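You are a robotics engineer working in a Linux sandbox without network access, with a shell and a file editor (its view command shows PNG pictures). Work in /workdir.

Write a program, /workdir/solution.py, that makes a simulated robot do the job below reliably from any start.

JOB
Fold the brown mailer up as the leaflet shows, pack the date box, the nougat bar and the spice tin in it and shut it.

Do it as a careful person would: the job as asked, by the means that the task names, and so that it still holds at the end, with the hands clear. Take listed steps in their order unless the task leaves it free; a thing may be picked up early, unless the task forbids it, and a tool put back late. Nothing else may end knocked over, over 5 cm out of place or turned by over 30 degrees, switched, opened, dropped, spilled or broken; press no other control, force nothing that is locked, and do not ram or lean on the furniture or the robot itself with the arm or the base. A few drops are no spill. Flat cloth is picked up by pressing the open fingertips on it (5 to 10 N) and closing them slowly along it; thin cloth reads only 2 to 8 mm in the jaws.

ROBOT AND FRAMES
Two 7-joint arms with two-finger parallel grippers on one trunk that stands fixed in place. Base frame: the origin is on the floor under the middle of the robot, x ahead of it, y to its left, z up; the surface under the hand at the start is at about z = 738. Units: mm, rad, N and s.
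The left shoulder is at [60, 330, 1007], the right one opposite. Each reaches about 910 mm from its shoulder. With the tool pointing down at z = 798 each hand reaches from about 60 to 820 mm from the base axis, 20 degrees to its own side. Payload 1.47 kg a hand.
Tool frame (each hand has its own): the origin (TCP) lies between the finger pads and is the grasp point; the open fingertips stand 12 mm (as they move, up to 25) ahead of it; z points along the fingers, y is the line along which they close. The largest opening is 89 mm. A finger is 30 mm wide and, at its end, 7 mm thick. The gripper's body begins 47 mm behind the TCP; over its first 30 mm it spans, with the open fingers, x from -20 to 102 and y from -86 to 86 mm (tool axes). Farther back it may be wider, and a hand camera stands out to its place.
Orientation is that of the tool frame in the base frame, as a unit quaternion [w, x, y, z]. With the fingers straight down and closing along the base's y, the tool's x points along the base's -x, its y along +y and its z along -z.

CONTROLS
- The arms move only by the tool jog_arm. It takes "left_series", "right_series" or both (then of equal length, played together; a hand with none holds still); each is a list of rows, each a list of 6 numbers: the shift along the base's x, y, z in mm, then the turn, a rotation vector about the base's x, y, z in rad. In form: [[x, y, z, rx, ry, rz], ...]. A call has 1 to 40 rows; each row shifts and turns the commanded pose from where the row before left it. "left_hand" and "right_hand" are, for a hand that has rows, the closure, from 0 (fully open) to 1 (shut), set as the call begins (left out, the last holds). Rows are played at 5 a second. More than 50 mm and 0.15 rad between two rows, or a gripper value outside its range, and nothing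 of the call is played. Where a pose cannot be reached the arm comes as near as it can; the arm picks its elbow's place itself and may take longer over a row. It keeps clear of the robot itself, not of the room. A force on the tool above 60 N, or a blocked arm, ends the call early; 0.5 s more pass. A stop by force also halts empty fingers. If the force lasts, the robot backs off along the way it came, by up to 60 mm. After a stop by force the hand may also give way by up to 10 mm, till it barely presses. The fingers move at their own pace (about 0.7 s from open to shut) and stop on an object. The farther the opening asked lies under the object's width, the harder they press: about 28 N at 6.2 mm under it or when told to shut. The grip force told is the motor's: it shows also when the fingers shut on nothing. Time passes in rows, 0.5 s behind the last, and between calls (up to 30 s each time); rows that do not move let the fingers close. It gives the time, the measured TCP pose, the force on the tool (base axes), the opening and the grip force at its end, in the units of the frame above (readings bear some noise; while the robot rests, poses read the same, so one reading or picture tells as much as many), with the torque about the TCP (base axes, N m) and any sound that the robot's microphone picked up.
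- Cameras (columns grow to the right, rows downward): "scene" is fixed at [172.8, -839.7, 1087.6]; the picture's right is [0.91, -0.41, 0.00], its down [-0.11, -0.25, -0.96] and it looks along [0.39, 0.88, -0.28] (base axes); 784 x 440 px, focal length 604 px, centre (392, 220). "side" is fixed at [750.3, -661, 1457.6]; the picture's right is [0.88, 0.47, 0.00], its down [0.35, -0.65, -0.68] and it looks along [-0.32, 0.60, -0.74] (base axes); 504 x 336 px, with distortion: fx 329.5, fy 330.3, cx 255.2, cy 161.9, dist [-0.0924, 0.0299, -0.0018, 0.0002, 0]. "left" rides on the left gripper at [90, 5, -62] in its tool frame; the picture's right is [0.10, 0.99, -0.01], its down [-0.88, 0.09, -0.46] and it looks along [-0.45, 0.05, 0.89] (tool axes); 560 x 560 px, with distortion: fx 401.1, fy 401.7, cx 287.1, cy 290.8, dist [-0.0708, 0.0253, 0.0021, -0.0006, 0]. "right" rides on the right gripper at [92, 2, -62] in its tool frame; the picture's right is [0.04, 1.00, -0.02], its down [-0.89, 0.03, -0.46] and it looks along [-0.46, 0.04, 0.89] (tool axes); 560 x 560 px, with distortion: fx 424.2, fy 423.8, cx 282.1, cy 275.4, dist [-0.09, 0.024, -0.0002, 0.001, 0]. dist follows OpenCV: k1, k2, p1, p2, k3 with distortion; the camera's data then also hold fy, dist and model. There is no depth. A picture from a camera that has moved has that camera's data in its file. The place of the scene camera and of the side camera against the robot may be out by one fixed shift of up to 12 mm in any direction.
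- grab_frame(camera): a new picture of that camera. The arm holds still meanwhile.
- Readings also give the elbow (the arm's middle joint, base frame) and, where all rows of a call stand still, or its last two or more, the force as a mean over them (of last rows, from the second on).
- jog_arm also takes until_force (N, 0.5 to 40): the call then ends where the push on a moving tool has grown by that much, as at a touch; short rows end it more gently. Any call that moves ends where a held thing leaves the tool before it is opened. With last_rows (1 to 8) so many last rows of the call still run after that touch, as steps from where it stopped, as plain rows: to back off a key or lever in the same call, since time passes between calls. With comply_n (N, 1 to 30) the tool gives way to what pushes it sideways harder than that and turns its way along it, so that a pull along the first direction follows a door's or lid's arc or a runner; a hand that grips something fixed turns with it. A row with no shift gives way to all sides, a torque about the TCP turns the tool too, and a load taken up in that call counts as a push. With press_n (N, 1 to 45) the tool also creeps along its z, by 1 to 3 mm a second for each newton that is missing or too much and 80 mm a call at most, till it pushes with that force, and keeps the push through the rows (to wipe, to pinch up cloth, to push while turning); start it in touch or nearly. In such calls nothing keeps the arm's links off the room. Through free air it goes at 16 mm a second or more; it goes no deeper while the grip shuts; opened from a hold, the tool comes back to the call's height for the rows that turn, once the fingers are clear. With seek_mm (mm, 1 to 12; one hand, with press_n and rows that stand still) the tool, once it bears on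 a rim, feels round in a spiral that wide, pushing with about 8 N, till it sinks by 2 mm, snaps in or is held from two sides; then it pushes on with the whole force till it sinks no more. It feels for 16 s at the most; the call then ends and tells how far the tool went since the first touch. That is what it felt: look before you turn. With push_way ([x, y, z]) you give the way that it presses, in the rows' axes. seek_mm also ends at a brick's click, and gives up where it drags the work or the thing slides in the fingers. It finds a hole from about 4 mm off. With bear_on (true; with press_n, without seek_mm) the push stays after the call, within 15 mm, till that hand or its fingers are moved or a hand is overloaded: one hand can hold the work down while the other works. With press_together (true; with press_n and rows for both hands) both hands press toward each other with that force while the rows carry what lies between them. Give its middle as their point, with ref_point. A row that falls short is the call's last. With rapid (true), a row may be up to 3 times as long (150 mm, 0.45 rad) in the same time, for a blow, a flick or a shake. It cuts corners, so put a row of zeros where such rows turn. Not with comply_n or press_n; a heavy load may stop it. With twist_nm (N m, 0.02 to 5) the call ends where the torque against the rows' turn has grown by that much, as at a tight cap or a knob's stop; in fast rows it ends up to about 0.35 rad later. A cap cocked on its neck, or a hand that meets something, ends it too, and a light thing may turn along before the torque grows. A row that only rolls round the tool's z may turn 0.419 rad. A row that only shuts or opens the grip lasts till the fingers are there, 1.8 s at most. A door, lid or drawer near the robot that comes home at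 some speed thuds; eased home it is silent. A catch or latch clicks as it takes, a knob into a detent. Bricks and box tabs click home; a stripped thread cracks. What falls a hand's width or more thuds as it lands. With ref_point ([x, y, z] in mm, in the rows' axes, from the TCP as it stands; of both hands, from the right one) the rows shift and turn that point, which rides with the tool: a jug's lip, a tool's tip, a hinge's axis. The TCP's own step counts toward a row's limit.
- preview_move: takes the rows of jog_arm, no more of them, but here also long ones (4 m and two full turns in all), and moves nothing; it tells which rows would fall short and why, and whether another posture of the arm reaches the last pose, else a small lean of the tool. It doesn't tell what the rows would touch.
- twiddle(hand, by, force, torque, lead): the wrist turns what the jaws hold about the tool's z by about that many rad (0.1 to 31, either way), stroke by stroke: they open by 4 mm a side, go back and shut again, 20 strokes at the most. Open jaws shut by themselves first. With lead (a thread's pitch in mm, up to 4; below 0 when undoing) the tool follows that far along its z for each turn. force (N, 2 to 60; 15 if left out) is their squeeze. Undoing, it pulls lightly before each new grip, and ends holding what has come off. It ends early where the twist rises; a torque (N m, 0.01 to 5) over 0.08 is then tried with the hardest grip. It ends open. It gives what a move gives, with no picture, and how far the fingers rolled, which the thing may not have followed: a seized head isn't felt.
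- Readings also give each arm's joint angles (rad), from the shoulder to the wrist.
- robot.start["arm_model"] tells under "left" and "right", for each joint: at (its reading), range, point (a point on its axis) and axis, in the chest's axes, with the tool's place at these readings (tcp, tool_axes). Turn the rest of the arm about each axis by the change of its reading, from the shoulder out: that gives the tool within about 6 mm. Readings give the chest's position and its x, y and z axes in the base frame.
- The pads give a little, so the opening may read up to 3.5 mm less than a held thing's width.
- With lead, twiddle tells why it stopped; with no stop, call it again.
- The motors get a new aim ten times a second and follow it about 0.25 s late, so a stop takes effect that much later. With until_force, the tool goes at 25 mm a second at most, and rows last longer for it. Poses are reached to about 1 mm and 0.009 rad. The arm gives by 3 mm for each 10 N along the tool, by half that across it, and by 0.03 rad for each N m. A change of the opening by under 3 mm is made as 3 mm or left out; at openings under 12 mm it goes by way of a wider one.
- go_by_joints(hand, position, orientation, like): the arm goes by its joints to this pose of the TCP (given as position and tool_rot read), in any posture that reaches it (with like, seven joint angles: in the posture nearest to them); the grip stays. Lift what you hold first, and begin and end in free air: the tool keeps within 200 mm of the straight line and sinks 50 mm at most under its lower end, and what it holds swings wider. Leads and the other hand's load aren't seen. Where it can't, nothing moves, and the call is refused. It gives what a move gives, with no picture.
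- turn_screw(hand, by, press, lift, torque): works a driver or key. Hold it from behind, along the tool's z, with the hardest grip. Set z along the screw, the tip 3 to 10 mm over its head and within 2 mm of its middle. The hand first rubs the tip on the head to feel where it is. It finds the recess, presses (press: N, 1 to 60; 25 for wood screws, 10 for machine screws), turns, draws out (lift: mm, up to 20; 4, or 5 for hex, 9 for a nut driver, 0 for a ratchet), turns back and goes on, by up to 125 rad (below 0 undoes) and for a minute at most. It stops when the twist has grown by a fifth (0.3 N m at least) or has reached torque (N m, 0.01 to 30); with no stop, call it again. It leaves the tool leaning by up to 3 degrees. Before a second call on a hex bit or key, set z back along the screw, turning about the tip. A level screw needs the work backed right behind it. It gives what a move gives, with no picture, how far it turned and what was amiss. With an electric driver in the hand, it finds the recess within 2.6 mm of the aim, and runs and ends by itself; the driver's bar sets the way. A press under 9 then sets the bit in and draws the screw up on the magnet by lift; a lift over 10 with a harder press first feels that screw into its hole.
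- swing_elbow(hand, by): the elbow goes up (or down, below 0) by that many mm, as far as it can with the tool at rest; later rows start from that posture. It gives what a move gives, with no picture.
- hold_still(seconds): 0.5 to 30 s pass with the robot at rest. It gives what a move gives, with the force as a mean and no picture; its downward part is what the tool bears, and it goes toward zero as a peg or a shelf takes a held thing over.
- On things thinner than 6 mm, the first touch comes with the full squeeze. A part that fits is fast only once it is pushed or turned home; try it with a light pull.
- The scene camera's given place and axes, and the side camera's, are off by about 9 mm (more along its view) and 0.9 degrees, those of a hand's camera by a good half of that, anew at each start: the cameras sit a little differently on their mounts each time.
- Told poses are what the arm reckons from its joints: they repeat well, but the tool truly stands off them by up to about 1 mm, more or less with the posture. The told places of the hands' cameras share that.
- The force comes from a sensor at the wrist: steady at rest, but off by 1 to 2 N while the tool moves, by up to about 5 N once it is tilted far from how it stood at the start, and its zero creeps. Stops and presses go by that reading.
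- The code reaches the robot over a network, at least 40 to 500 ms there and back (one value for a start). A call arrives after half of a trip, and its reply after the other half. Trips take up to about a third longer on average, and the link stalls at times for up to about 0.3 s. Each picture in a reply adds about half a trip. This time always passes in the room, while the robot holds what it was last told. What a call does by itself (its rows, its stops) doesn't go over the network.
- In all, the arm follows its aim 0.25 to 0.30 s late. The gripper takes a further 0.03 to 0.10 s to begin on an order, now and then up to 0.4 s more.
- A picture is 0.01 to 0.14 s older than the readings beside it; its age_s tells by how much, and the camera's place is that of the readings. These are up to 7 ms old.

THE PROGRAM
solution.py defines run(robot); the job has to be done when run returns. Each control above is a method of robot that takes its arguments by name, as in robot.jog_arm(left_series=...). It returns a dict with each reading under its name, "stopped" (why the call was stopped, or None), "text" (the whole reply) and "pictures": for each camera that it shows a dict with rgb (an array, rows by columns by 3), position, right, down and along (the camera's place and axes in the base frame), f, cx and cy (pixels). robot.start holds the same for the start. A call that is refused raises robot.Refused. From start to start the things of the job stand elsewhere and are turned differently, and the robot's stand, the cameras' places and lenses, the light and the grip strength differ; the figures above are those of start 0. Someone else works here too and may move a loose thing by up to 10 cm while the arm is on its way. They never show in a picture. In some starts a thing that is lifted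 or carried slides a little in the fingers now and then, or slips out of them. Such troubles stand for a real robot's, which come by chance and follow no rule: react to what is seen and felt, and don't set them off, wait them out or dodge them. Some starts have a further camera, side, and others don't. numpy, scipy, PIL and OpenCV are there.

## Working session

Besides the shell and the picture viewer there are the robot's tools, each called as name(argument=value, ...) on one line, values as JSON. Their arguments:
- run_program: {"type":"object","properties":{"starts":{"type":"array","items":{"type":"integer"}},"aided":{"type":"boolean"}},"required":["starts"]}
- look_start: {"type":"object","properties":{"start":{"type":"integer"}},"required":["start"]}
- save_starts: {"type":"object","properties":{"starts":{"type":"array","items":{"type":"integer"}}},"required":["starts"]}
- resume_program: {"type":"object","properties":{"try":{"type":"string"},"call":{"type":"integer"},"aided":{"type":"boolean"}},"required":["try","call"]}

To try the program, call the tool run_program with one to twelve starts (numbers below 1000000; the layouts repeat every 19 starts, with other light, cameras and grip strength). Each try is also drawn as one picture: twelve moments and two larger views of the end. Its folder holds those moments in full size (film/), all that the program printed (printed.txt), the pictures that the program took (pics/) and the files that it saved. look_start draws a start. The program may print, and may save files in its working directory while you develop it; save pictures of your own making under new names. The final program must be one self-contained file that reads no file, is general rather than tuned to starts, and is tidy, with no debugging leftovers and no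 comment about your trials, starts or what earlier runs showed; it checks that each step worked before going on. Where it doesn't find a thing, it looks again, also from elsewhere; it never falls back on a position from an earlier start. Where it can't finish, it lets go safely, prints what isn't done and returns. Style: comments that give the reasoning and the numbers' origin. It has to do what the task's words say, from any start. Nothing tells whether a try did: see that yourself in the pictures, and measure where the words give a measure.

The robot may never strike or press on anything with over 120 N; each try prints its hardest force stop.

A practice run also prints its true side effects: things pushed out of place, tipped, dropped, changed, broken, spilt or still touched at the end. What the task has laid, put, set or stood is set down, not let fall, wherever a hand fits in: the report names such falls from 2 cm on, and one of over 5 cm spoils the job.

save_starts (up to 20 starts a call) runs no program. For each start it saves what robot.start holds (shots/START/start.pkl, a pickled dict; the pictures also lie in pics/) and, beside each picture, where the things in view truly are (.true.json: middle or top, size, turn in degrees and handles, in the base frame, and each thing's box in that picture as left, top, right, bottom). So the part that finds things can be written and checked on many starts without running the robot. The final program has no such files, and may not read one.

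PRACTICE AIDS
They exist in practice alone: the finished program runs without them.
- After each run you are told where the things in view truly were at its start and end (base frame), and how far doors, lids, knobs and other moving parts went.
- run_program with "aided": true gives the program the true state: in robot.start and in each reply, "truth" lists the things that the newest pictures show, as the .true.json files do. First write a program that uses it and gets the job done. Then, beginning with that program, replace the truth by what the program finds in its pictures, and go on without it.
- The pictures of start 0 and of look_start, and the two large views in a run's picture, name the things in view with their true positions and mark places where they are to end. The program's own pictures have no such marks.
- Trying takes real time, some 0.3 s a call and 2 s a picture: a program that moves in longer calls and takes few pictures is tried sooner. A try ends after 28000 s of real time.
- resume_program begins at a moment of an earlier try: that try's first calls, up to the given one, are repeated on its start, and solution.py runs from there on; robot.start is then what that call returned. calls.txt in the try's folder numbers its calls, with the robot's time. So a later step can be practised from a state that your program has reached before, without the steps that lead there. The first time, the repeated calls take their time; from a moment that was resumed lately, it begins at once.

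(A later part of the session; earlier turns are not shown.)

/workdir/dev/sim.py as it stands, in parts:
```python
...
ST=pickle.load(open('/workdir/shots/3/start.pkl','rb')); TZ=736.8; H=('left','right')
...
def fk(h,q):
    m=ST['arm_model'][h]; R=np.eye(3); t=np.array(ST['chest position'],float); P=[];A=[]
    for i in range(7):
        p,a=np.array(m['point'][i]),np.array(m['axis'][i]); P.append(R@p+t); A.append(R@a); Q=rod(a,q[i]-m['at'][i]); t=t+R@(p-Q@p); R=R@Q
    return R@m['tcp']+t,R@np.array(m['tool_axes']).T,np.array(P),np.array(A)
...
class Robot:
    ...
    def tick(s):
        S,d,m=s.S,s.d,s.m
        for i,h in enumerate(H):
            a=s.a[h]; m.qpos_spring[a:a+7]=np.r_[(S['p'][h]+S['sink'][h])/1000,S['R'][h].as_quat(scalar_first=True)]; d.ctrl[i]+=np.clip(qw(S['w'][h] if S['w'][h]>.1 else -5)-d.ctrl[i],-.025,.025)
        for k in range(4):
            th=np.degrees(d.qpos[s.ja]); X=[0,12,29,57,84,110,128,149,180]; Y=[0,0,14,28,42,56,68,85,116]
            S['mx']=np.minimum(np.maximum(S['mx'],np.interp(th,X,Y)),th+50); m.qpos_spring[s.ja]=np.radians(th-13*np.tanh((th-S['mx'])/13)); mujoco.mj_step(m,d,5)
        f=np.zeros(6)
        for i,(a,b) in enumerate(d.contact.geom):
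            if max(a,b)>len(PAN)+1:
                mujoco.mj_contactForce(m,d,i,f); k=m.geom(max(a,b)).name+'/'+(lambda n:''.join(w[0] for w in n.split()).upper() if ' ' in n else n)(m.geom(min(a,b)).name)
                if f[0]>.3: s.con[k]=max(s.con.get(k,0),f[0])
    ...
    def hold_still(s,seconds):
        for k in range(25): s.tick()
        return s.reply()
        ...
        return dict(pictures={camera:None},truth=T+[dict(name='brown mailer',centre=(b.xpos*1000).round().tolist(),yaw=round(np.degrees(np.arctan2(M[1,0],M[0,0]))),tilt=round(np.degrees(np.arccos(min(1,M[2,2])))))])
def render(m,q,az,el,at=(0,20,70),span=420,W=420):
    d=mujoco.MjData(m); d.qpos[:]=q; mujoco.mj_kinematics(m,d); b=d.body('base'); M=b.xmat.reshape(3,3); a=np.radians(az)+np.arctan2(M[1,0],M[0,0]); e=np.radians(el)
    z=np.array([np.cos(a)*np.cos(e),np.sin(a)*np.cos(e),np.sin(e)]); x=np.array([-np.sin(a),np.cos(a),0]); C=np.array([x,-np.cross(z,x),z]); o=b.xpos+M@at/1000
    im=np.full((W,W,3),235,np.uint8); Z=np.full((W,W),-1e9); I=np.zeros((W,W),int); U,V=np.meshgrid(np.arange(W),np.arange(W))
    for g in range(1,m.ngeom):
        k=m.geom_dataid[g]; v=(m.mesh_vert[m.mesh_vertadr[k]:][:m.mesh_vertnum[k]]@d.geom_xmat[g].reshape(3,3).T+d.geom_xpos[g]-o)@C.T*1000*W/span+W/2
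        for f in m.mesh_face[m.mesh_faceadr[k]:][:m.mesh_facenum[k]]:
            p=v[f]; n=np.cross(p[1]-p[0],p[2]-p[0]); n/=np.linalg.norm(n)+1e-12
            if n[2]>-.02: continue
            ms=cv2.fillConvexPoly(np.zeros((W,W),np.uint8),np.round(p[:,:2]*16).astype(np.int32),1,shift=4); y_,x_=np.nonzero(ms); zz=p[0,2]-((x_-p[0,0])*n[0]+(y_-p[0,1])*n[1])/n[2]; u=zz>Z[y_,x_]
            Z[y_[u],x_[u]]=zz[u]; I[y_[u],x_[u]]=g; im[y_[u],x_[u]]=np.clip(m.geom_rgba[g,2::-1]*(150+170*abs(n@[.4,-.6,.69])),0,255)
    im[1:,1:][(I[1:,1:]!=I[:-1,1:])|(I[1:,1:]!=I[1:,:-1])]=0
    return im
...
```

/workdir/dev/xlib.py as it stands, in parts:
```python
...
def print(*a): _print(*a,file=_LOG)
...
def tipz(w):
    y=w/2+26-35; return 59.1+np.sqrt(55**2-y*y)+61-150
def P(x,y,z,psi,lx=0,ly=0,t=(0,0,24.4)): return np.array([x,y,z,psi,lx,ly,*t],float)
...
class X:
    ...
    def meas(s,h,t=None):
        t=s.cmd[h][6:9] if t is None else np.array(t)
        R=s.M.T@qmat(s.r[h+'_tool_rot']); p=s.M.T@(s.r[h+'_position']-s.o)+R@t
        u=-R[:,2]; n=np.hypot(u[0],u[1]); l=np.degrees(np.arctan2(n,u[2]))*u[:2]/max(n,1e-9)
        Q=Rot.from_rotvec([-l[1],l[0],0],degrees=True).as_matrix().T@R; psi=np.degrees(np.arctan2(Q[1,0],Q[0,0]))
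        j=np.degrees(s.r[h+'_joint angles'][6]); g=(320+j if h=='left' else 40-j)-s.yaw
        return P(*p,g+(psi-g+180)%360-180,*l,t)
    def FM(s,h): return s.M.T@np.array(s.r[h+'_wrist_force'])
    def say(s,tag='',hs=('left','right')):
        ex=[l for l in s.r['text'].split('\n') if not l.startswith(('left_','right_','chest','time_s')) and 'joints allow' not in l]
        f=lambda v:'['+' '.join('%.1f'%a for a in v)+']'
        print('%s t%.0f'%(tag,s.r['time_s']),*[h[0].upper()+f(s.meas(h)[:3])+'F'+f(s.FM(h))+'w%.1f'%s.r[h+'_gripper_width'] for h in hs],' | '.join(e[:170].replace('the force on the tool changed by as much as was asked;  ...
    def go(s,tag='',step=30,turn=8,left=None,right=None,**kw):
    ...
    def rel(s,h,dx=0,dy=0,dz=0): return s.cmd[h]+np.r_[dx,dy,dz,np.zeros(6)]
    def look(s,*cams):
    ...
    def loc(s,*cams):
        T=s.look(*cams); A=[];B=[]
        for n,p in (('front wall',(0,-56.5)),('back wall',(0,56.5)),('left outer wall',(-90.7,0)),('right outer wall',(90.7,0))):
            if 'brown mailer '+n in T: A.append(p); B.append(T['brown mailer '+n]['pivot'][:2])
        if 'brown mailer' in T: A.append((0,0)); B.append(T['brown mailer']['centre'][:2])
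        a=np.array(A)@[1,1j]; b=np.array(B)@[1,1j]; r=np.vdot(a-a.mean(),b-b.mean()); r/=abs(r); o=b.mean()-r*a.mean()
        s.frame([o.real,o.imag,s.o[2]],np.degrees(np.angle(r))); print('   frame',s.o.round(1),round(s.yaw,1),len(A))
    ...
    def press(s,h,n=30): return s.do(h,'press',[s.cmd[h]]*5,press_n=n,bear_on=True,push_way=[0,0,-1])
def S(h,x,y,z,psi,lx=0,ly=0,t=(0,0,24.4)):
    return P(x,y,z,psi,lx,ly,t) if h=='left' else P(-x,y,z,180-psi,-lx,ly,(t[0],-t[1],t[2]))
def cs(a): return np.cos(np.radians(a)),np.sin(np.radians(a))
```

View /workdir/tmp/m.png

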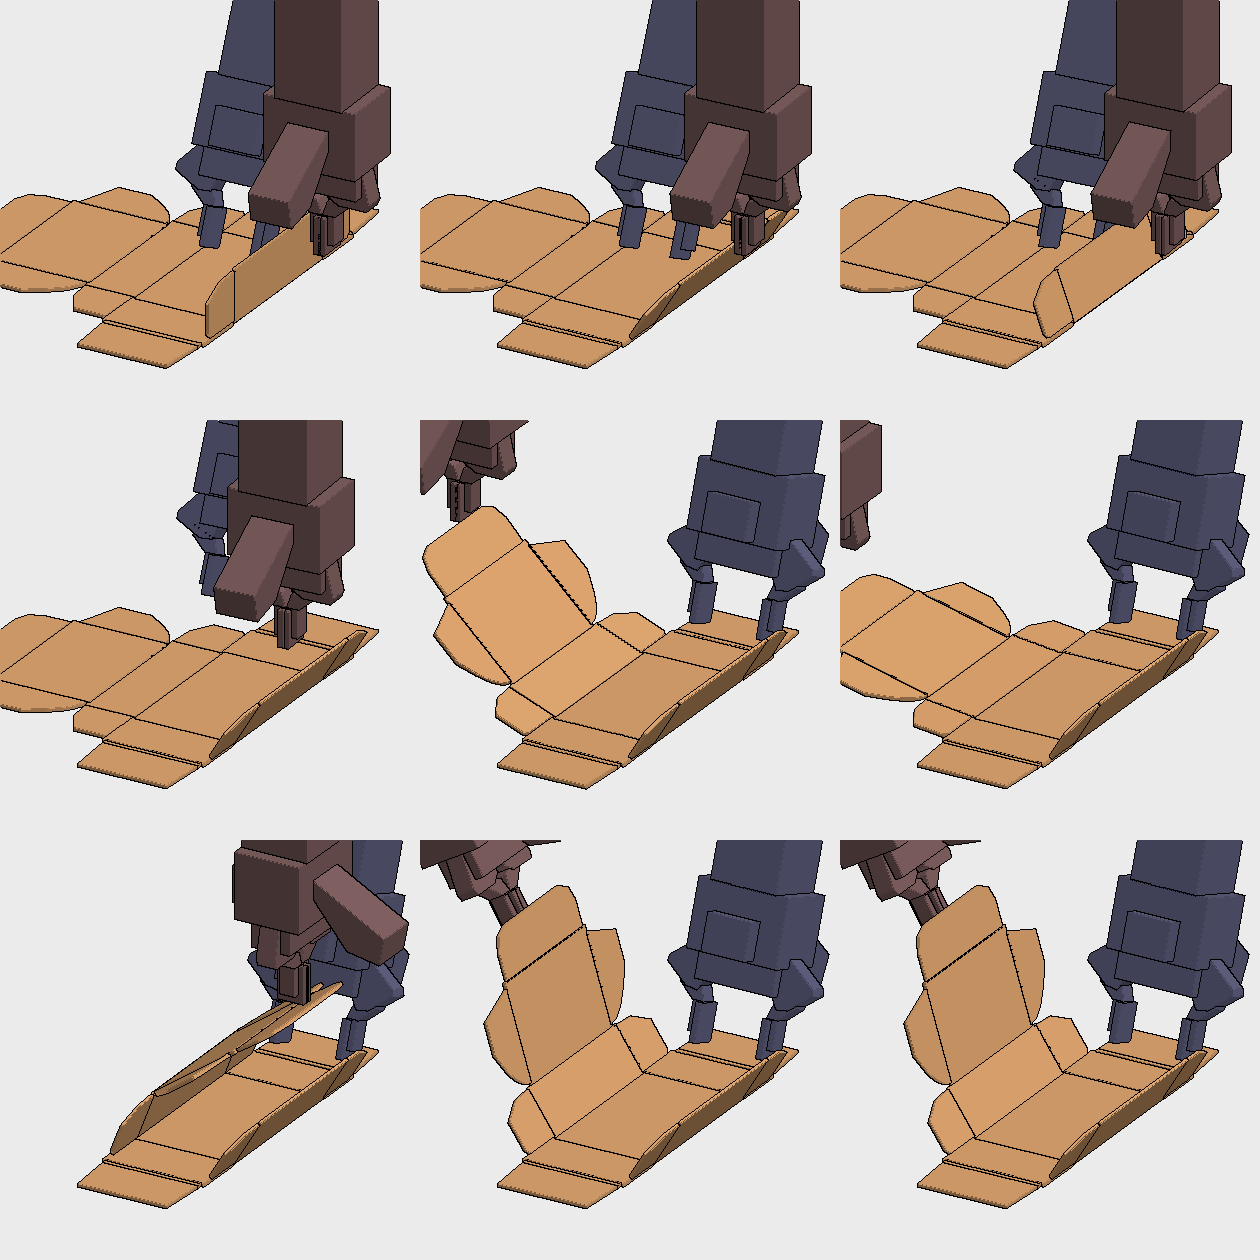

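```bash
cd /workdir && python - <<'EOF'
import sys,re; sys.path.insert(0,'dev')
from sim import *
q=np.array(ST['left_joint angles']); b=[]
for a in np.arange(-.1,2,.01): q[3]=a; P=fk('left',q)[2]; b.append((np.linalg.norm(P[5]-P[1]),a))
print(max(b))
s=open('dev/sim.py').read()
s=re.sub(r"hi\[3\]=[\d.]+","lo[3]=%.2f"%(max(b)[1]+.12),s).replace("13*np.tanh((th-S['mx'])/13)","np.clip(th-S['mx'],-13,13)").replace("span=420,W=420","span=360,W=300")
open('dev/sim.py','w').write(s)
EOF
cat > tmp/e.py <<'EOF'
def begin(robot):
    x=X(robot,[509,-17,736.8],79); x.loc('side'); return x
def wait(x,t): x.r=x.robot.hold_still(seconds=t); x.say('held',['right'])
def fw(robot,x=None):
    x=x or begin(robot)
    L=lambda a,b,c:P(a,b,c,360,22,0,t=(15,0,tipz(70)))
    R=lambda a,b,c,l=0:P(a,b,c,-180,l,0,t=(0,6.5,24.4))
    x.go('turn',left=P(180,0,150,360),right=P(-180,-60,150,-180),left_hand=1-70/88.7,right_hand=1)
    x.go('mv',left=L(60,10,7),right=R(28,-123,8))
    x.press('left')
    def A(a):
        c,s=cs(a); r=np.interp(a,[50,70,100,125],[53,51,51,47])
        return R(40,-56.5-r*c-1.5*s,1.5+r*s-1.5*c)
    x.go('pry',right=[R(28,-122,-1.2),R(28,-114,-1.2),R(28,-110,-1.2)]+[R(28,-47-59*cs(a)[0],-1.2+56*cs(a)[1]) for a in range(0,46,5)]+[A(55),A(65),A(75),A(55),A(35),R(40,-120,20)])
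    x.go('mv',left=[x.rel('left',dz=25),L(185,0,20),L(185,0,7)]); x.press('left'); x.look('side')
    x.go('sweep',right=[A(a) for a in range(34,131,8)]); x.look('side')
    for t in (0,30,30):
        if t: x.go('sweep',right=[A(a) for a in range(70,131,10)])
        for i in range(t//15): wait(x,15)
        x.go('back',right=[A(a) for a in range(115,54,-15)]); x.look('side')
    x.go('off',right=R(0,-100,120))
def bw(robot,x=None):
    x=x or begin(robot)
    R=lambda a,b,c,l=0:P(a,b,c,-180,0,l,t=(0,-6.5,24.4))
    x.go('mv',right=[R(0,100,120),R(30,285,60),R(30,285,6)])
    x.go('dn',right=R(30,285,-1.5))
    z=-1.5 if x.FM('right')[2]>1.5 else -5
    x.go('push',right=[R(30,284,z),R(30,272,z)],step=3)
    for a in (8,16,24,32):
        x.go('pry%d'%a,right=[R(30,56.5+215.5*cs(b)[0],z+215.5*cs(b)[1]) for b in (a-6,a-4,a-2,a)])
    x.look('side')
    x.go('back',right=[R(30,56.5+224*cs(b)[0],z+224*cs(b)[1]) for b in (24,16,8)]+[R(30,290,14,45)]); x.look('side')
    def A(a):
        c,s=cs(a); r=np.interp(a,[90,115],[200,48]); return R(30,56.5+r*c+1.5*s,1.5+r*s-1.5*c,np.interp(a,[105,130],[45,25]))
    x.go('sweep',right=[A(4)]+[A(a) for a in range(10,131,5)]); x.look('side')
    wait(x,20); wait(x,20)
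    x.go('back',right=[A(a) for a in range(125,69,-5)]); x.look('side')
def run(robot):
    x=begin(robot); fw(robot,x); bw(robot,x)
EOF
cat dev/xlib.py tmp/e.py > solution.py; python dev/sim.py --save s1 | sed 's/L[+-]pad.RIW:[0-9]*//g' | tail -n +6
```

```text
(np.float64(648.8374976230411), np.float64(0.3999999999999998))
pry t16 R[40.0 -120.0 20.0]F[-0.0 0.0 0.0]w-1.1  L+pad/base:9 L-pad/base:25 R-pad/table:8 R+pad/table:9 R+pad/FW:14 R+knuckle/Lbody:17
mv t18 L[184.2 0.1 2.8]F[-1.5 0.1 29.5]w70.7  L+pad/base:7 L-pad/base:5  
press t20 L[184.4 0.0 2.7]F[-1.2 0.1 30.0]w71.2   
   angles BW=-0 FW=22 LOW=0 ROW=-0 [([507.0, -16.0, 738.0], 79, 0)]
sweep t23 R[40.0 -27.4 38.5]F[0.0 -0.0 0.0]w-1.1   
   angles BW=-0 FW=22 LOW=0 ROW=-0 [([507.0, -16.0, 738.0], 79, 0)]
back t25 R[40.0 -87.8 43.6]F[-0.0 0.0 0.0]w-1.1   
   angles BW=-0 FW=22 LOW=0 ROW=-0 [([507.0, -16.0, 738.0], 79, 0)]
sweep t27 R[40.0 -27.4 38.5]F[-0.0 -0.0 0.0]w-1.1   
held t27 R[40.0 -27.4 38.5]F[0.0 -0.0 0.0]w-1.1   
held t28 R[40.0 -27.4 38.5]F[0.0 -0.0 0.0]w-1.1   
back t29 R[40.0 -87.8 43.6]F[-0.0 0.0 0.0]w-1.1   
   angles BW=-0 FW=22 LOW=0 ROW=-0 [([507.0, -16.0, 738.0], 79, 0)]
sweep t31 R[40.0 -27.4 38.5]F[-0.0 -0.0 0.0]w-1.1   
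held t32 R[40.0 -27.4 38.5]F[0.0 -0.0 0.0]w-1.1   
held t32 R[40.0 -27.4 38.5]F[0.0 -0.0 0.0]w-1.1   
back t34 R[40.0 -87.8 43.6]F[-0.0 0.0 0.0]w-1.1   
   angles BW=-0 FW=22 LOW=0 ROW=-0 [([507.0, -16.0, 738.0], 79, 0)]
off t35 R[0.0 -100.0 120.0]F[0.0 0.0 -0.0]w-1.1   
mv t39 R[30.0 285.0 6.0]F[-0.0 -0.0 0.0]w-1.1   
dn t39 R[30.0 285.0 -0.1]F[-0.0 -0.0 3.8]w-1.1    R+pad/table:3 R-pad/table:5
push t41 R[29.0 276.8 -0.2]F[-1.6 7.6 3.8]w-1.3  R-pad/table:8   R-pad/TF:5
pry8 t42 R[28.6 273.9 28.6]F[-2.3 6.2 0.4]w-1.3  R-pad/table:3 R-pad/TF:7  
pry16 t43 R[28.9 267.0 58.1]F[-1.7 5.3 0.7]w-1.2  R-pad/TF:6  
pry24 t45 R[29.3 255.8 86.4]F[-1.1 3.9 0.6]w-1.2  R-pad/TF:5  
pry32 t46 R[29.6 240.9 112.8]F[-0.7 2.5 0.3]w-1.2  R-pad/TF:4  
   angles BW=15 FW=22 LOW=-0 L=20 ROW=1 TF=5 [([511.0, -16.0, 739.0], 79, 1)]
back t49 R[30.0 290.0 14.0]F[0.0 -0.0 0.0]w-1.1  R-pad/TF:3  
   angles BW=2 FW=22 LOW=0 L=6 ROW=-0 [([511.0, -16.0, 738.0], 80, 0)]
sweep t55 R[30.1 28.5 40.7]F[0.1 2.8 4.0]w-1.2    R-pad/TF:10 R-fing/TF:5 R-pad/lid:8 R-pad/BW:7
   angles BW=120 FW=22 LOW=0 L=14 ROW=0 [([517.0, -17.0, 738.0], 81, 0)]
held t56 R[30.1 28.5 40.7]F[0.0 2.8 4.0]w-1.2  R-pad/BW:4  
held t56 R[30.0 28.6 40.7]F[-0.0 2.8 4.0]w-1.2  R-pad/BW:4  
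back t60 R[30.0 126.3 188.9]F[-0.0 -0.0 0.0]w-1.1  R-pad/BW:6   R-pad/lid:3 R-pad/TF:2
   angles BW=62 FW=22 LOW=0 L=13 ROW=-0 [([521.0, -18.0, 738.0], 82, 0)]
```

```bash
cd /workdir && python - <<'EOF'
s=open('tmp/e.py').read()
s=s.replace("[A(55),A(65),A(75),A(55),A(35),R(40,-120,20)]","[A(55)-[12,0,0,0,0,0,0,0,0],R(28,-105,35),R(40,-120,20)]")
s=s.replace("x.go('mv',left=[x.rel('left',dz=25),L(185,0,20)","x.go('up',left=x.rel('left',dz=25)); x.go('mv',left=[L(185,0,20)").replace("range(34,131,8)","range(18,131,8)").replace("R(40,-120,20)","R(40,-122,20),R(40,-122,8)")
open('tmp/e.py','w').write(s)
EOF
cat dev/xlib.py tmp/e.py > solution.py; python dev/sim.py --save s1 | sed 's/L[+-]pad.RIW:[0-9]*//g' | grep -e angles -e IK -e reach -e body
```

```text
   angles BW=0 FW=-0 LOW=0 ROW=0 [([509.0, -17.0, 738.0], 79, 0)]
   angles BW=-0 FW=24 LOW=0 ROW=-0 [([506.0, -16.0, 738.0], 78, 0)]
   angles BW=-0 FW=120 LOW=0 ROW=0 [([500.0, -15.0, 738.0], 77, 0)]
   angles BW=0 FW=63 LOW=0 ROW=-0 [([499.0, -15.0, 738.0], 76, 0)]
   angles BW=0 FW=63 LOW=0 ROW=-0 [([497.0, -14.0, 738.0], 76, 0)]
   angles BW=0 FW=63 LOW=0 ROW=-0 [([496.0, -14.0, 738.0], 75, 0)]
   angles BW=0 FW=63 LOW=-0 ROW=-0 [([497.0, -14.0, 738.0], 75, 0)]
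   angles BW=0 FW=63 LOW=0 ROW=-0 [([497.0, -14.0, 738.0], 75, 0)]
   angles BW=0 FW=63 LOW=0 ROW=-0 [([497.0, -14.0, 738.0], 75, 0)]
   angles BW=0 FW=63 LOW=0 ROW=-0 [([497.0, -14.0, 738.0], 75, 0)]
```

run_program(starts=[3], aided=true)

```text
start 3: the program crashed; ended at 124 s after 34 calls; force stops 0; side effects: parcel right inner is still touched; picture: runs/016_start3/film.png
truly, at the start (base frame, mm): brown mailer middle [509.0, -17.0, 738.0], turned 79.0 degrees; date box middle [660.0, -304.0, 746.0], turned -171.0 degrees; brown mailer inside top [505.0, -17.0, 740.0], turned 79.0 degrees; nougat bar middle [598.0, 266.0, 745.0], turned 155.0 degrees; spice tin middle [515.0, -311.0, 746.0], turned -100.0 degrees; brown mailer right back ear middle [449.0, 109.0, 738.0], turned to 0.0 degrees (shut 90.0, open 0.0); brown mailer left inner wall middle [473.0, -198.0, 738.0], turned to 0.0 degrees (shut 90.0, open 0.0); brown mailer right outer wall middle [533.0, 100.0, 738.0], turned to -0.0 degrees (shut 90.0, open 0.0); brown mailer left wall top middle [479.0, -167.0, 738.0], turned to 0.0 degrees (shut 90.0, open 0.0); brown mailer right lid wing middle [362.0, 115.0, 738.0], turned to 0.0 degrees (shut 90.0, open 0.0); brown mailer right wall top middle [539.0, 132.0, 738.0], turned to 0.0 degrees (shut 90.0, open 0.0); brown mailer back wall middle [425.0, 0.0, 738.0], turned to -0.0 degrees (shut 90.0, open 0.0); brown mailer right inner wall middle [545.0, 163.0, 738.0], turned to 0.0 degrees (shut 90.0, open 0.0); brown mailer left outer wall middle [485.0, -135.0, 738.0], turned to -0.0 degrees (shut 90.0, open 0.0); brown mailer lid middle [343.0, 16.0, 738.0], turned to -0.0 degrees (shut 90.0, open 0.0); brown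 mailer left back ear middle [404.0, -111.0, 738.0], turned to 0.0 degrees (shut 90.0, open 0.0)
truly, at the end (base frame, mm): brown mailer middle [514.0, -17.0, 739.0], turned 79.0 degrees; date box middle [660.0, -304.0, 746.0], turned -171.0 degrees; brown mailer inside top [510.0, -17.0, 740.0], turned 79.0 degrees; nougat bar middle [598.0, 266.0, 745.0], turned 155.0 degrees; spice tin middle [515.0, -311.0, 746.0], turned -100.0 degrees; brown mailer right inner wall middle [547.0, 164.0, 738.0], turned to 0.5 degrees (shut 90.0, open 0.0); brown mailer right wall top middle [542.0, 132.0, 738.0], turned to 0.0 degrees (shut 90.0, open 0.0); brown mailer right outer wall middle [536.0, 101.0, 739.0], turned to -0.7 degrees (shut 90.0, open 0.0); brown mailer tuck flap middle [268.0, 28.0, 740.0], turned to -0.0 degrees (shut 90.0, open 0.0); brown mailer right front ear middle [603.0, 80.0, 763.0], turned to -0.0 degrees (shut 90.0, open 0.0); brown mailer right back ear middle [452.0, 108.0, 739.0], turned to 0.8 degrees (shut 90.0, open 0.0); brown mailer lid middle [347.0, 14.0, 739.0], turned to 0.7 degrees (shut 90.0, open 0.0); brown mailer right lid wing middle [365.0, 113.0, 740.0], turned to 1.3 degrees (shut 90.0, open 0.0); brown mailer front wall middle [583.0, -30.0, 764.0], turned to 60.1 degrees (shut 90.0, open 0.0); brown mailer left lid wing middle [328.0, -85.0, 739.0], turned to 0.2 degrees (shut 90.0, open 0.0); brown mailer back wall middle [429.0, -2.0, 739.0], turned to -0.1 degrees (shut 90.0, open 0.0)
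truly, parts that move: brown mailer right back ear turns from 90 (shut) to 0 (open) degrees: 0 at the start, 0 to 0.8 on the way, 0.8 at the end; brown mailer left inner wall turns from 90 (shut) to 0 (open) degrees: 0 at the start, 0 to 0 on the way, 0 at the end; brown mailer right outer wall turns from 90 (shut) to 0 (open) degrees: -0 at the start, -0.8 to 1.1 on the way, -0.7 at the end; brown mailer left wall top turns from 90 (shut) to 0 (open) degrees: 0 at the start, 0 to 0 on the way, -0 at the end; brown mailer right lid wing turns from 90 (shut) to 0 (open) degrees: 0 at the start, 0 to 1.3 on the way, 1.3 at the end; brown mailer right wall top turns from 90 (shut) to 0 (open) degrees: 0 at the start, -0.4 to 0.1 on the way, 0 at the end; brown mailer back wall turns from 90 (shut) to 0 (open) degrees: -0 at the start, -0.1 to 9.8 on the way, -0.1 at the end; brown mailer right inner wall turns from 90 (shut) to 0 (open) degrees: 0 at the start, 0 to 0.7 on the way, 0.5 at the end
Traceback (most recent call last):
  File "solution.py", line 116, in run
    x=begin(robot); fw(robot,x); bw(robot,x)
                                 ~~^^^^^^^^^
  File "solution.py", line 109, in bw
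    x.go('back',right=[R(30,56.5+224*cs(b)[0],z+224*cs(b)[1]) for b in (24,16,8)]+[R(30,290,14,45)]); x.look('side')
    ~~~~^^^^^^^^^^^^^^^^^^^^^^^^^^^^^^^^^^^^^^^^^^^^^^^^^^^^^^^^^^^^^^^^^^^^^^^^^^^^^^^^^^^^^^^^^^^^
  File "solution.py", line 49, in go
    if 'out of reach' in s.r['text']: s.say(tag); raise SystemError('reach')
                                                  ^^^^^^^^^^^^^^^^^^^^^^^^^^
SystemError: reach
```

```bash
cd /workdir && dev/lg | sed -E 's/ [A-Z]+=-?0\b//g'
```

```text
16:29
runs/016_start3
   angles [([509.0, -17.0, 738.0], 79.0, 0)]
   frame [509.1 -17.  736.8] 78.6 4
turn t8 L[179.5 -0.0 150.1]F[-0.5 -0.3 0.5]w69.9 R[-181.1 -59.4 149.6]F[0.0 -0.6 -0.1]w0.0 
mv t11 L[60.1 10.1 7.1]F[-0.5 -0.0 0.4]w69.9 R[27.7 -122.7 8.3]F[-0.5 -0.5 0.2]w0.0 
press t13 L[59.1 8.6 1.0]F[2.7 7.9 28.9]w74.9 
pry t17 R[39.6 -121.4 8.2]F[-0.4 0.0 0.1]w0.0 
up t18 L[60.3 10.2 9.5]F[-0.0 -0.3 0.0]w69.9 R[39.5 -121.9 8.3]F[-0.2 0.1 -0.2]w0.0 stopped in row 1 (left hand): the held thing left the tool; the commanded pose is now the measured one
up t20 L[60.8 10.3 32.2]F[0.2 -0.4 0.4]w70.5 
mv t22 L[185.9 -0.4 6.9]F[0.1 -0.1 0.1]w70.5 
press t24 L[183.8 -1.9 0.9]F[-1.5 7.5 30.1]w75.2 
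   angles FW=19 [([509.0, -17.0, 739.0], 78.0, 0)]
sweep t28 R[38.3 -29.4 40.8]F[-0.6 -3.1 0.4]w0.0 
   angles FW=127 [([509.0, -17.0, 739.0], 78.0, 0)]
back t31 R[38.9 -87.3 44.2]F[-0.1 -0.1 0.4]w0.0 
   angles FW=60 [([509.0, -17.0, 739.0], 78.0, 0)]
sweep t34 R[40.6 -27.4 41.5]F[-0.9 -0.6 4.7]w0.0 
held t50 R[40.7 -26.9 41.0]F[-0.9 -0.2 4.4]w0.0 
held t65 R[40.6 -26.8 40.9]F[-0.8 -0.3 4.4]w0.0 
back t67 R[40.4 -88.3 44.1]F[0.2 -0.7 1.8]w0.0 
   angles FW=60 [([509.0, -17.0, 739.0], 78.0, 0)]
sweep t70 R[40.6 -27.5 41.2]F[-1.6 0.6 5.6]w0.0 
held t86 R[40.7 -27.5 41.0]F[-1.8 0.7 5.5]w0.0 
held t102 R[40.7 -27.5 41.0]F[-1.2 0.5 4.9]w0.0 
back t104 R[39.9 -88.2 43.9]F[0.3 -0.5 1.6]w0.0 
   angles FW=59 [([509.0, -17.0, 739.0], 78.0, 0)]
off t106 R[0.2 -100.7 120.7]F[-0.2 -0.1 -0.2]w0.0 
mv t110 R[29.9 285.1 5.2]F[0.0 -0.1 0.2]w0.0 
dn t111 R[30.4 285.2 -2.2]F[-0.2 0.1 -0.1]w0.0 
push t114 R[26.8 279.1 -7.3]F[-4.6 10.9 0.5]w0.0 
pry8 t115 R[27.4 276.4 23.3]F[-4.5 9.9 0.8]w0.0 
pry16 t117 R[28.2 269.1 53.2]F[-3.9 8.6 1.5]w0.0 
pry24 t118 R[29.3 257.7 81.8]F[-2.3 7.1 2.1]w0.0 
pry32 t120 R[30.5 239.4 108.6]F[-0.3 -0.1 -0.4]w0.0 
   angles FW=60 L=1 RBE=1 RLW=1 ROW=-1 [([514.0, -17.0, 739.0], 79.0, 0)]
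back t124 L[184.4 -3.1 0.9]F[-0.9 5.8 29.7]w75.6 R[30.5 285.9 17.7]F[0.0 -0.1 -0.3]w0.0 right hand OOR: row 11 (row 11: the arm would meet the robot's body; short by 6.0 mm and 0.122 rad)
```

```bash
cd /workdir && sed -n 18,23p runs/016_start3/calls.txt | tr '\n' ';'; cp tmp/e.py tmp/e16.py; cat > tmp/e.py <<'EOF'
def run(robot):
    x=X(robot,[509,-17,736.8],78.6)
    R=lambda a,b,c,l=0:P(a,b,c,-180,l,0,t=(0,6.5,24.4))
    A=lambda a,r:R(40,-56.5-r*cs(a)[0]-1.5*cs(a)[1],1.5+r*cs(a)[1]-1.5*cs(a)[0])
    for a in (120,110,100,90,80,70,60): x.go('rel%d'%a,right=A(a,np.interp(a,[100,130],[56,48])))
    x.go('off',right=R(0,-110,120)); x.look('side')
    R=lambda a,b,c,p=0:P(a,b,c,-180+p,0,0,t=(0,-6.5,24.4))
    x.go('mv',right=[R(-60,100,120),R(-110,325,40)]); E=[]
    for u in (-170,-110):
        x.go('mv',right=[R(u,325,10),R(u,325,-4)]); x.go('e',right=R(u,200,-4),step=3,until_force=3); E.append(x.meas('right')[1]); x.go('b',right=R(u,325,10))
    p=np.degrees(np.arctan2(E[1]-E[0],60)); print('ang',p); y=E[1]+6
    for d in (2,4,6,8,10,13,20,30,40,50):
        x.go('',right=[R(-110,y+6,x.cmd['right'][2],p),R(-110,y+6,-d,p)]); x.go('prof%d'%d,right=x.rel('right',dy=-24),step=1.2,until_force=3); y=x.meas('right')[1]+2
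    x.go('up',right=[R(-110,y+10,-50),R(-110,y+10,40)]); x.look('side')
EOF
cat dev/xlib.py tmp/e.py > solution.py
```

```text
18 67.4 s jog_arm;19 67.8 s grab_frame;20 70.3 s jog_arm;21 86.1 s hold_still;22 102.0 s hold_still;23 103.8 s jog_arm;
```

resume_program(try="016_start3", call=22, aided=true)

```text
start 3: the program crashed; ended at 121 s after 11 calls; force stops 0; side effects: parcel right inner is still touched; picture: runs/017_start3/film.png
truly, at the start (base frame, mm): brown mailer middle [509.0, -17.0, 738.0], turned 79.0 degrees; date box middle [660.0, -304.0, 746.0], turned -171.0 degrees; brown mailer inside top [505.0, -17.0, 740.0], turned 79.0 degrees; nougat bar middle [598.0, 266.0, 745.0], turned 155.0 degrees; spice tin middle [515.0, -311.0, 746.0], turned -100.0 degrees; brown mailer right back ear middle [449.0, 109.0, 738.0], turned to 0.0 degrees (shut 90.0, open 0.0); brown mailer left inner wall middle [473.0, -198.0, 738.0], turned to 0.0 degrees (shut 90.0, open 0.0); brown mailer right outer wall middle [533.0, 100.0, 738.0], turned to -0.0 degrees (shut 90.0, open 0.0); brown mailer left wall top middle [479.0, -167.0, 738.0], turned to 0.0 degrees (shut 90.0, open 0.0); brown mailer right lid wing middle [362.0, 115.0, 738.0], turned to 0.0 degrees (shut 90.0, open 0.0); brown mailer right wall top middle [539.0, 132.0, 738.0], turned to 0.0 degrees (shut 90.0, open 0.0); brown mailer back wall middle [425.0, 0.0, 738.0], turned to -0.0 degrees (shut 90.0, open 0.0); brown mailer right inner wall middle [545.0, 163.0, 738.0], turned to 0.0 degrees (shut 90.0, open 0.0); brown mailer left outer wall middle [485.0, -135.0, 738.0], turned to -0.0 degrees (shut 90.0, open 0.0); brown mailer lid middle [343.0, 16.0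, 738.0], turned to -0.0 degrees (shut 90.0, open 0.0); brown mailer left back ear middle [404.0, -111.0, 738.0], turned to 0.0 degrees (shut 90.0, open 0.0)
truly, at the end (base frame, mm): brown mailer middle [509.0, -17.0, 739.0], turned 78.0 degrees; date box middle [660.0, -304.0, 746.0], turned -171.0 degrees; brown mailer inside top [505.0, -17.0, 740.0], turned 78.0 degrees; nougat bar middle [598.0, 266.0, 745.0], turned 155.0 degrees; spice tin middle [515.0, -311.0, 746.0], turned -100.0 degrees; brown mailer right inner wall middle [546.0, 163.0, 738.0], turned to 0.4 degrees (shut 90.0, open 0.0); brown mailer right wall top middle [539.0, 132.0, 738.0], turned to -0.4 degrees (shut 90.0, open 0.0); brown mailer right outer wall middle [533.0, 100.0, 739.0], turned to -0.0 degrees (shut 90.0, open 0.0); brown mailer right front ear middle [594.0, 80.0, 765.0], turned to -0.0 degrees (shut 90.0, open 0.0); brown mailer right back ear middle [449.0, 110.0, 739.0], turned to -0.0 degrees (shut 90.0, open 0.0); brown mailer left lid wing middle [322.0, -82.0, 739.0], turned to 0.2 degrees (shut 90.0, open 0.0); brown mailer front wall middle [572.0, -30.0, 766.0], turned to 74.9 degrees (shut 90.0, open 0.0); brown mailer right lid wing middle [362.0, 115.0, 739.0], turned to 0.0 degrees (shut 90.0, open 0.0); brown mailer tuck flap middle [264.0, 33.0, 738.0], turned to -0.0 degrees (shut 90.0, open 0.0); brown mailer back wall middle [425.0, 0.0, 739.0], turned to 0.1 degrees (shut 90.0, open 0.0); brown mailer lid middle [343.0, 17.0, 738.0], turned to -0.2 degrees (shut 90.0, open 0.0)
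truly, parts that move: brown mailer right back ear turns from 90 (shut) to 0 (open) degrees: 0 at the start, 0 to 0 on the way, -0 at the end; brown mailer left inner wall turns from 90 (shut) to 0 (open) degrees: 0 at the start, 0 to 0 on the way, 0 at the end; brown mailer right outer wall turns from 90 (shut) to 0 (open) degrees: -0 at the start, -0.1 to -0 on the way, -0 at the end; brown mailer left wall top turns from 90 (shut) to 0 (open) degrees: 0 at the start, 0 to 0 on the way, -0 at the end; brown mailer right lid wing turns from 90 (shut) to 0 (open) degrees: 0 at the start, 0 to 0 on the way, 0 at the end; brown mailer right wall top turns from 90 (shut) to 0 (open) degrees: 0 at the start, -0.4 to 0 on the way, -0.4 at the end; brown mailer back wall turns from 90 (shut) to 0 (open) degrees: -0 at the start, -0 to 0.1 on the way, 0.1 at the end; brown mailer right inner wall turns from 90 (shut) to 0 (open) degrees: 0 at the start, 0 to 0.4 on the way, 0.4 at the end
Traceback (most recent call last):
  File "solution.py", line 87, in run
    x.go('mv',right=[R(u,325,10),R(u,325,-4)]); x.go('e',right=R(u,200,-4),step=3,until_force=3); E.append(x.meas('right')[1]); x.go('b',right=R(u,325,10))
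    ~~~~^^^^^^^^^^^^^^^^^^^^^^^^^^^^^^^^^^^^^^
  File "solution.py", line 49, in go
    if 'out of reach' in s.r['text']: s.say(tag); raise SystemError('reach')
                                                  ^^^^^^^^^^^^^^^^^^^^^^^^^^
SystemError: reach
```

```bash
cd /workdir && cat > dev/lg <<'EOF'
#!/bin/bash
cd /workdir; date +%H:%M; d=$(ls -d runs/* | tail -1); echo $d; cat $d/log.txt | grep -v '^ t' | sed -E 's/ [A-Z]+=-?0\b//g; s/w0.0//; s/stopped in row [0-9]+ \((left|right) hand\)//; s/; the commanded pose is now the measured one//' | cut -c1-${1:-230}
EOF
dev/lg
```

```text
16:33
runs/017_start3
rel120 t103 R[40.4 -32.4 44.3]F[0.4 -0.6 2.4] 
rel110 t104 R[39.0 -40.5 49.3]F[-0.6 -1.4 -0.1] 
rel100 t106 R[40.4 -49.1 54.7]F[0.4 -1.4 0.7] 
rel90 t108 R[40.9 -58.9 55.3]F[0.0 -0.5 -0.2] 
rel80 t109 R[39.3 -67.9 56.8]F[0.3 -0.8 0.3] 
rel70 t110 R[39.1 -77.3 53.0]F[-0.5 -0.6 -0.3] 
rel60 t112 R[39.5 -85.8 49.4]F[-0.0 0.1 -0.1] 
off t114 R[-0.2 -110.1 119.4]F[0.0 -0.2 -0.2] 
   angles FW=75 [([509.0, -17.0, 739.0], 78.0, 0)]
mv t120 R[-110.2 325.3 40.4]F[-0.1 -0.1 -0.2] 
mv t121 L[167.7 -2.3 1.1]F[-1.0 7.4 30.2]w75.6 R[-170.4 325.4 7.6]F[-0.2 -0.2 -0.1] right hand OOR: row 4 (row 4: the arm would meet the robot's body; short by 11.0 mm and 0.0 rad)
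```

```bash
cd /workdir && cat > tmp/e.py <<'EOF'
def run(robot):
    x=X(robot,[509,-17,736.8],78.6)
    x.go('up',left=x.rel('left',dz=60))
    R=lambda a,b,c,p=0:P(a,b,c,360+p,0,0,t=(0,6.5,24.4))
    x.go('mv',left=[R(185,100,80),R(170,305,40)],left_hand=1); E=[]
    for u in (170,110):
        x.go('',left=[R(u,305,10),R(u,305,-4)]); x.go('e',left=R(u,150,-4),step=3,until_force=3); E.append(x.meas('left')[1]); x.go('',left=R(u,305,10))
    p=np.degrees(np.arctan2(E[0]-E[1],60)); print('ang',p); y=E[1]+2
    for d in (2,4,6,8,10,13,20,30,40,50):
        x.go('',left=[R(110,y+6,x.cmd['left'][2],p),R(110,y+6,-d,p)]); x.go('prof%d'%d,left=x.rel('left',dy=-24),step=1.2,until_force=3); y=x.meas('left')[1]+2
    x.go('',left=[R(110,y+10,-50),R(110,y+10,40)])
    R=lambda a,b,c,p=0:P(a,b,c,270+p,0,0,t=(15.5,0,24.4)); y=E[1]+2
    for d in (2,4,7,10,20,35,45):
        x.go('',left=[R(110,y+6,x.cmd['left'][2],p),R(110,y+6,-d,p)]); x.go('narrow%d'%d,left=x.rel('left',dy=-24),step=1.2,until_force=3); y=x.meas('left')[1]+2
EOF
cat dev/xlib.py tmp/e.py > solution.py
```

```text
(no output)
```

resume_program(try="016_start3", call=22)

```text
start 3: the program ran to its end; ended at 203 s after 45 calls; force stops 0; side effects: parcel front is still touched; parcel right dust is still touched; picture: runs/018_start3/film.png
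truly, at the start (base frame, mm): brown mailer middle [509.0, -17.0, 738.0], turned 79.0 degrees; date box middle [660.0, -304.0, 746.0], turned -171.0 degrees; brown mailer inside top [505.0, -17.0, 740.0], turned 79.0 degrees; nougat bar middle [598.0, 266.0, 745.0], turned 155.0 degrees; spice tin middle [515.0, -311.0, 746.0], turned -100.0 degrees; brown mailer right back ear middle [449.0, 109.0, 738.0], turned to 0.0 degrees (shut 90.0, open 0.0); brown mailer left inner wall middle [473.0, -198.0, 738.0], turned to 0.0 degrees (shut 90.0, open 0.0); brown mailer right outer wall middle [533.0, 100.0, 738.0], turned to -0.0 degrees (shut 90.0, open 0.0); brown mailer left wall top middle [479.0, -167.0, 738.0], turned to 0.0 degrees (shut 90.0, open 0.0); brown mailer right lid wing middle [362.0, 115.0, 738.0], turned to 0.0 degrees (shut 90.0, open 0.0); brown mailer right wall top middle [539.0, 132.0, 738.0], turned to 0.0 degrees (shut 90.0, open 0.0); brown mailer back wall middle [425.0, 0.0, 738.0], turned to -0.0 degrees (shut 90.0, open 0.0); brown mailer right inner wall middle [545.0, 163.0, 738.0], turned to 0.0 degrees (shut 90.0, open 0.0); brown mailer left outer wall middle [485.0, -135.0, 738.0], turned to -0.0 degrees (shut 90.0, open 0.0); brown mailer lid middle [343.0, 16.0, 738.0], turned to -0.0 degrees (shut 90.0, open 0.0); brown mailer left back ear middle [404.0, -111.0, 738.0], turned to 0.0 degrees (shut 90.0, open 0.0)
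truly, at the end (base frame, mm): brown mailer middle [492.0, -22.0, 739.0], turned 79.0 degrees; date box middle [660.0, -304.0, 746.0], turned -171.0 degrees; brown mailer inside top [488.0, -21.0, 741.0], turned 79.0 degrees; nougat bar middle [598.0, 266.0, 745.0], turned 155.0 degrees; spice tin middle [515.0, -311.0, 746.0], turned -100.0 degrees; brown mailer right lid wing middle [343.0, 108.0, 738.0], turned to -0.0 degrees (shut 90.0, open 0.0); brown mailer front wall middle [543.0, -31.0, 768.0], turned to 99.6 degrees (shut 90.0, open 0.0); brown mailer right front ear middle [563.0, 79.0, 767.0], turned to -0.0 degrees (shut 90.0, open 0.0); brown mailer right outer wall middle [514.0, 96.0, 739.0], turned to 0.0 degrees (shut 90.0, open 0.0); brown mailer right back ear middle [430.0, 104.0, 739.0], turned to 0.0 degrees (shut 90.0, open 0.0); brown mailer tuck flap middle [247.0, 24.0, 737.0], turned to -0.0 degrees (shut 90.0, open 0.0); brown mailer lid middle [325.0, 9.0, 738.0], turned to -1.0 degrees (shut 90.0, open 0.0); brown mailer right wall top middle [520.0, 128.0, 739.0], turned to -0.3 degrees (shut 90.0, open 0.0); brown mailer left front ear middle [522.0, -142.0, 767.0], turned to -0.0 degrees (shut 90.0, open 0.0); brown mailer back wall middle [408.0, -6.0, 739.0], turned to 0.8 degrees (shut 90.0, open 0.0); brown mailer right inner wall middle [526.0, 159.0, 739.0], turned to 0.3 degrees (shut 90.0, open 0.0)
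truly, parts that move: brown mailer right back ear turns from 90 (shut) to 0 (open) degrees: 0 at the start, 0 to 0 on the way, 0 at the end; brown mailer left inner wall turns from 90 (shut) to 0 (open) degrees: 0 at the start, 0 to 0 on the way, 0 at the end; brown mailer right outer wall turns from 90 (shut) to 0 (open) degrees: -0 at the start, -0 to -0 on the way, 0 at the end; brown mailer left wall top turns from 90 (shut) to 0 (open) degrees: 0 at the start, 0 to 0 on the way, 0 at the end; brown mailer right lid wing turns from 90 (shut) to 0 (open) degrees: 0 at the start, -3 to 1.1 on the way, -0 at the end; brown mailer right wall top turns from 90 (shut) to 0 (open) degrees: 0 at the start, -0.3 to 0 on the way, -0.3 at the end; brown mailer back wall turns from 90 (shut) to 0 (open) degrees: -0 at the start, -7.8 to 0.8 on the way, 0.8 at the end; brown mailer right inner wall turns from 90 (shut) to 0 (open) degrees: 0 at the start, 0 to 0.4 on the way, 0.3 at the end
```

```bash
cd /workdir && dev/lg
```

```text
16:36
runs/018_start3
up t104 L[168.9 1.3 30.6]F[-0.2 0.6 0.1]w68.8 R[40.7 -33.8 41.3]F[-0.3 -1.1 1.7] : the held thing left the tool
up t105 L[168.1 -2.4 60.7]F[-0.1 -0.1 -0.1]w68.8 
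mv t108 L[170.1 304.9 39.5]F[0.1 0.4 0.3] 
e t120 L[169.8 174.4 -4.8]F[0.3 0.8 0.6] : touch
e t132 L[109.8 211.6 -3.5]F[0.5 0.8 0.5] : touch
ang -31.778220910421474
prof2 t138 L[111.4 209.6 -2.8]F[-0.0 1.0 0.4] : touch
prof4 t142 L[109.7 211.5 -3.9]F[0.7 1.2 0.6] : touch
prof6 t145 L[110.2 218.1 -6.1]F[-0.0 0.2 0.8] : touch
prof8 t149 L[110.6 219.5 -7.3]F[0.6 0.5 0.7] : touch
prof10 t153 L[110.1 222.0 -10.3]F[0.5 0.2 0.9] : touch
prof13 t156 L[110.1 224.3 -13.1]F[0.2 0.4 0.5] : touch
prof20 t160 L[110.6 226.9 -20.2]F[0.5 0.3 0.5] : touch
prof30 t164 L[110.0 230.2 -29.9]F[0.1 0.3 0.6] : touch
prof40 t167 L[109.6 236.2 -39.9]F[0.1 0.3 0.6] : touch
prof50 t170 L[109.3 239.4 -49.1]F[0.7 0.5 1.9] : touch
narrow2 t180 L[110.3 207.2 0.0]F[0.1 -0.9 2.2] : touch
narrow4 t183 L[110.1 215.7 -3.9]F[0.1 0.4 2.9] : touch
narrow7 t186 L[109.8 223.0 -7.3]F[0.3 -0.1 2.7] : touch
narrow10 t189 L[110.2 229.1 -10.0]F[0.5 -0.8 2.9] : touch
narrow20 t192 L[110.0 238.1 -20.1]F[0.2 -0.2 3.2] : touch
narrow35 t198 L[110.9 222.0 -35.8]F[1.0 2.0 0.9] 
narrow45 t203 L[110.2 220.1 -45.4]F[0.4 1.0 0.6] : touch
```

```bash
cd /workdir && sed -i 's/in (170,110)/in (240,180)/; s/R(110,/R(180,/g; s/,305,/,215,/g; s/R(u,150,-4)/R(u,120,-4)/' tmp/e.py && cat dev/xlib.py tmp/e.py > solution.py
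```

```text
(no output)
```

resume_program(try="016_start3", call=22)

```text
start 3: the program ran to its end; ended at 192 s after 44 calls; force stops 0; side effects: parcel front is still touched; picture: runs/019_start3/film.png
truly, at the start (base frame, mm): brown mailer middle [509.0, -17.0, 738.0], turned 79.0 degrees; date box middle [660.0, -304.0, 746.0], turned -171.0 degrees; brown mailer inside top [505.0, -17.0, 740.0], turned 79.0 degrees; nougat bar middle [598.0, 266.0, 745.0], turned 155.0 degrees; spice tin middle [515.0, -311.0, 746.0], turned -100.0 degrees; brown mailer right back ear middle [449.0, 109.0, 738.0], turned to 0.0 degrees (shut 90.0, open 0.0); brown mailer left inner wall middle [473.0, -198.0, 738.0], turned to 0.0 degrees (shut 90.0, open 0.0); brown mailer right outer wall middle [533.0, 100.0, 738.0], turned to -0.0 degrees (shut 90.0, open 0.0); brown mailer left wall top middle [479.0, -167.0, 738.0], turned to 0.0 degrees (shut 90.0, open 0.0); brown mailer right lid wing middle [362.0, 115.0, 738.0], turned to 0.0 degrees (shut 90.0, open 0.0); brown mailer right wall top middle [539.0, 132.0, 738.0], turned to 0.0 degrees (shut 90.0, open 0.0); brown mailer back wall middle [425.0, 0.0, 738.0], turned to -0.0 degrees (shut 90.0, open 0.0); brown mailer right inner wall middle [545.0, 163.0, 738.0], turned to 0.0 degrees (shut 90.0, open 0.0); brown mailer left outer wall middle [485.0, -135.0, 738.0], turned to -0.0 degrees (shut 90.0, open 0.0); brown mailer lid middle [343.0, 16.0, 738.0], turned to -0.0 degrees (shut 90.0, open 0.0); brown mailer left back ear middle [404.0, -111.0, 738.0], turned to 0.0 degrees (shut 90.0, open 0.0)
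truly, at the end (base frame, mm): brown mailer middle [469.0, -10.0, 739.0], turned 81.0 degrees; date box middle [660.0, -304.0, 746.0], turned -171.0 degrees; brown mailer inside top [465.0, -9.0, 740.0], turned 81.0 degrees; nougat bar middle [598.0, 266.0, 745.0], turned 155.0 degrees; spice tin middle [515.0, -311.0, 746.0], turned -100.0 degrees; brown mailer front wall middle [532.0, -19.0, 766.0], turned to 76.4 degrees (shut 90.0, open 0.0); brown mailer right front ear middle [548.0, 92.0, 765.0], turned to -0.0 degrees (shut 90.0, open 0.0); brown mailer right lid wing middle [316.0, 115.0, 738.0], turned to 0.0 degrees (shut 90.0, open 0.0); brown mailer right back ear middle [403.0, 114.0, 739.0], turned to 0.0 degrees (shut 90.0, open 0.0); brown mailer right outer wall middle [487.0, 109.0, 739.0], turned to 0.0 degrees (shut 90.0, open 0.0); brown mailer right inner wall middle [497.0, 172.0, 739.0], turned to 0.3 degrees (shut 90.0, open 0.0); brown mailer right wall top middle [492.0, 141.0, 739.0], turned to -0.3 degrees (shut 90.0, open 0.0); brown mailer left front ear middle [515.0, -130.0, 765.0], turned to -0.0 degrees (shut 90.0, open 0.0); brown mailer back wall middle [385.0, 3.0, 739.0], turned to 0.0 degrees (shut 90.0, open 0.0); brown mailer left outer wall middle [452.0, -128.0, 739.0], turned to 0.0 degrees (shut 90.0, open 0.0); brown mailer lid middle [302.0, 16.0, 738.0], turned to -0.2 degrees (shut 90.0, open 0.0)
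truly, parts that move: brown mailer right back ear turns from 90 (shut) to 0 (open) degrees: 0 at the start, 0 to 0 on the way, 0 at the end; brown mailer left inner wall turns from 90 (shut) to 0 (open) degrees: 0 at the start, 0 to 0 on the way, 0 at the end; brown mailer right outer wall turns from 90 (shut) to 0 (open) degrees: -0 at the start, -0 to 0.1 on the way, 0 at the end; brown mailer left wall top turns from 90 (shut) to 0 (open) degrees: 0 at the start, 0 to 0 on the way, 0 at the end; brown mailer right lid wing turns from 90 (shut) to 0 (open) degrees: 0 at the start, 0 to 0 on the way, 0 at the end; brown mailer right wall top turns from 90 (shut) to 0 (open) degrees: 0 at the start, -0.3 to 0 on the way, -0.3 at the end; brown mailer back wall turns from 90 (shut) to 0 (open) degrees: -0 at the start, -0 to 0.1 on the way, 0 at the end; brown mailer right inner wall turns from 90 (shut) to 0 (open) degrees: 0 at the start, 0 to 0.4 on the way, 0.3 at the end
```

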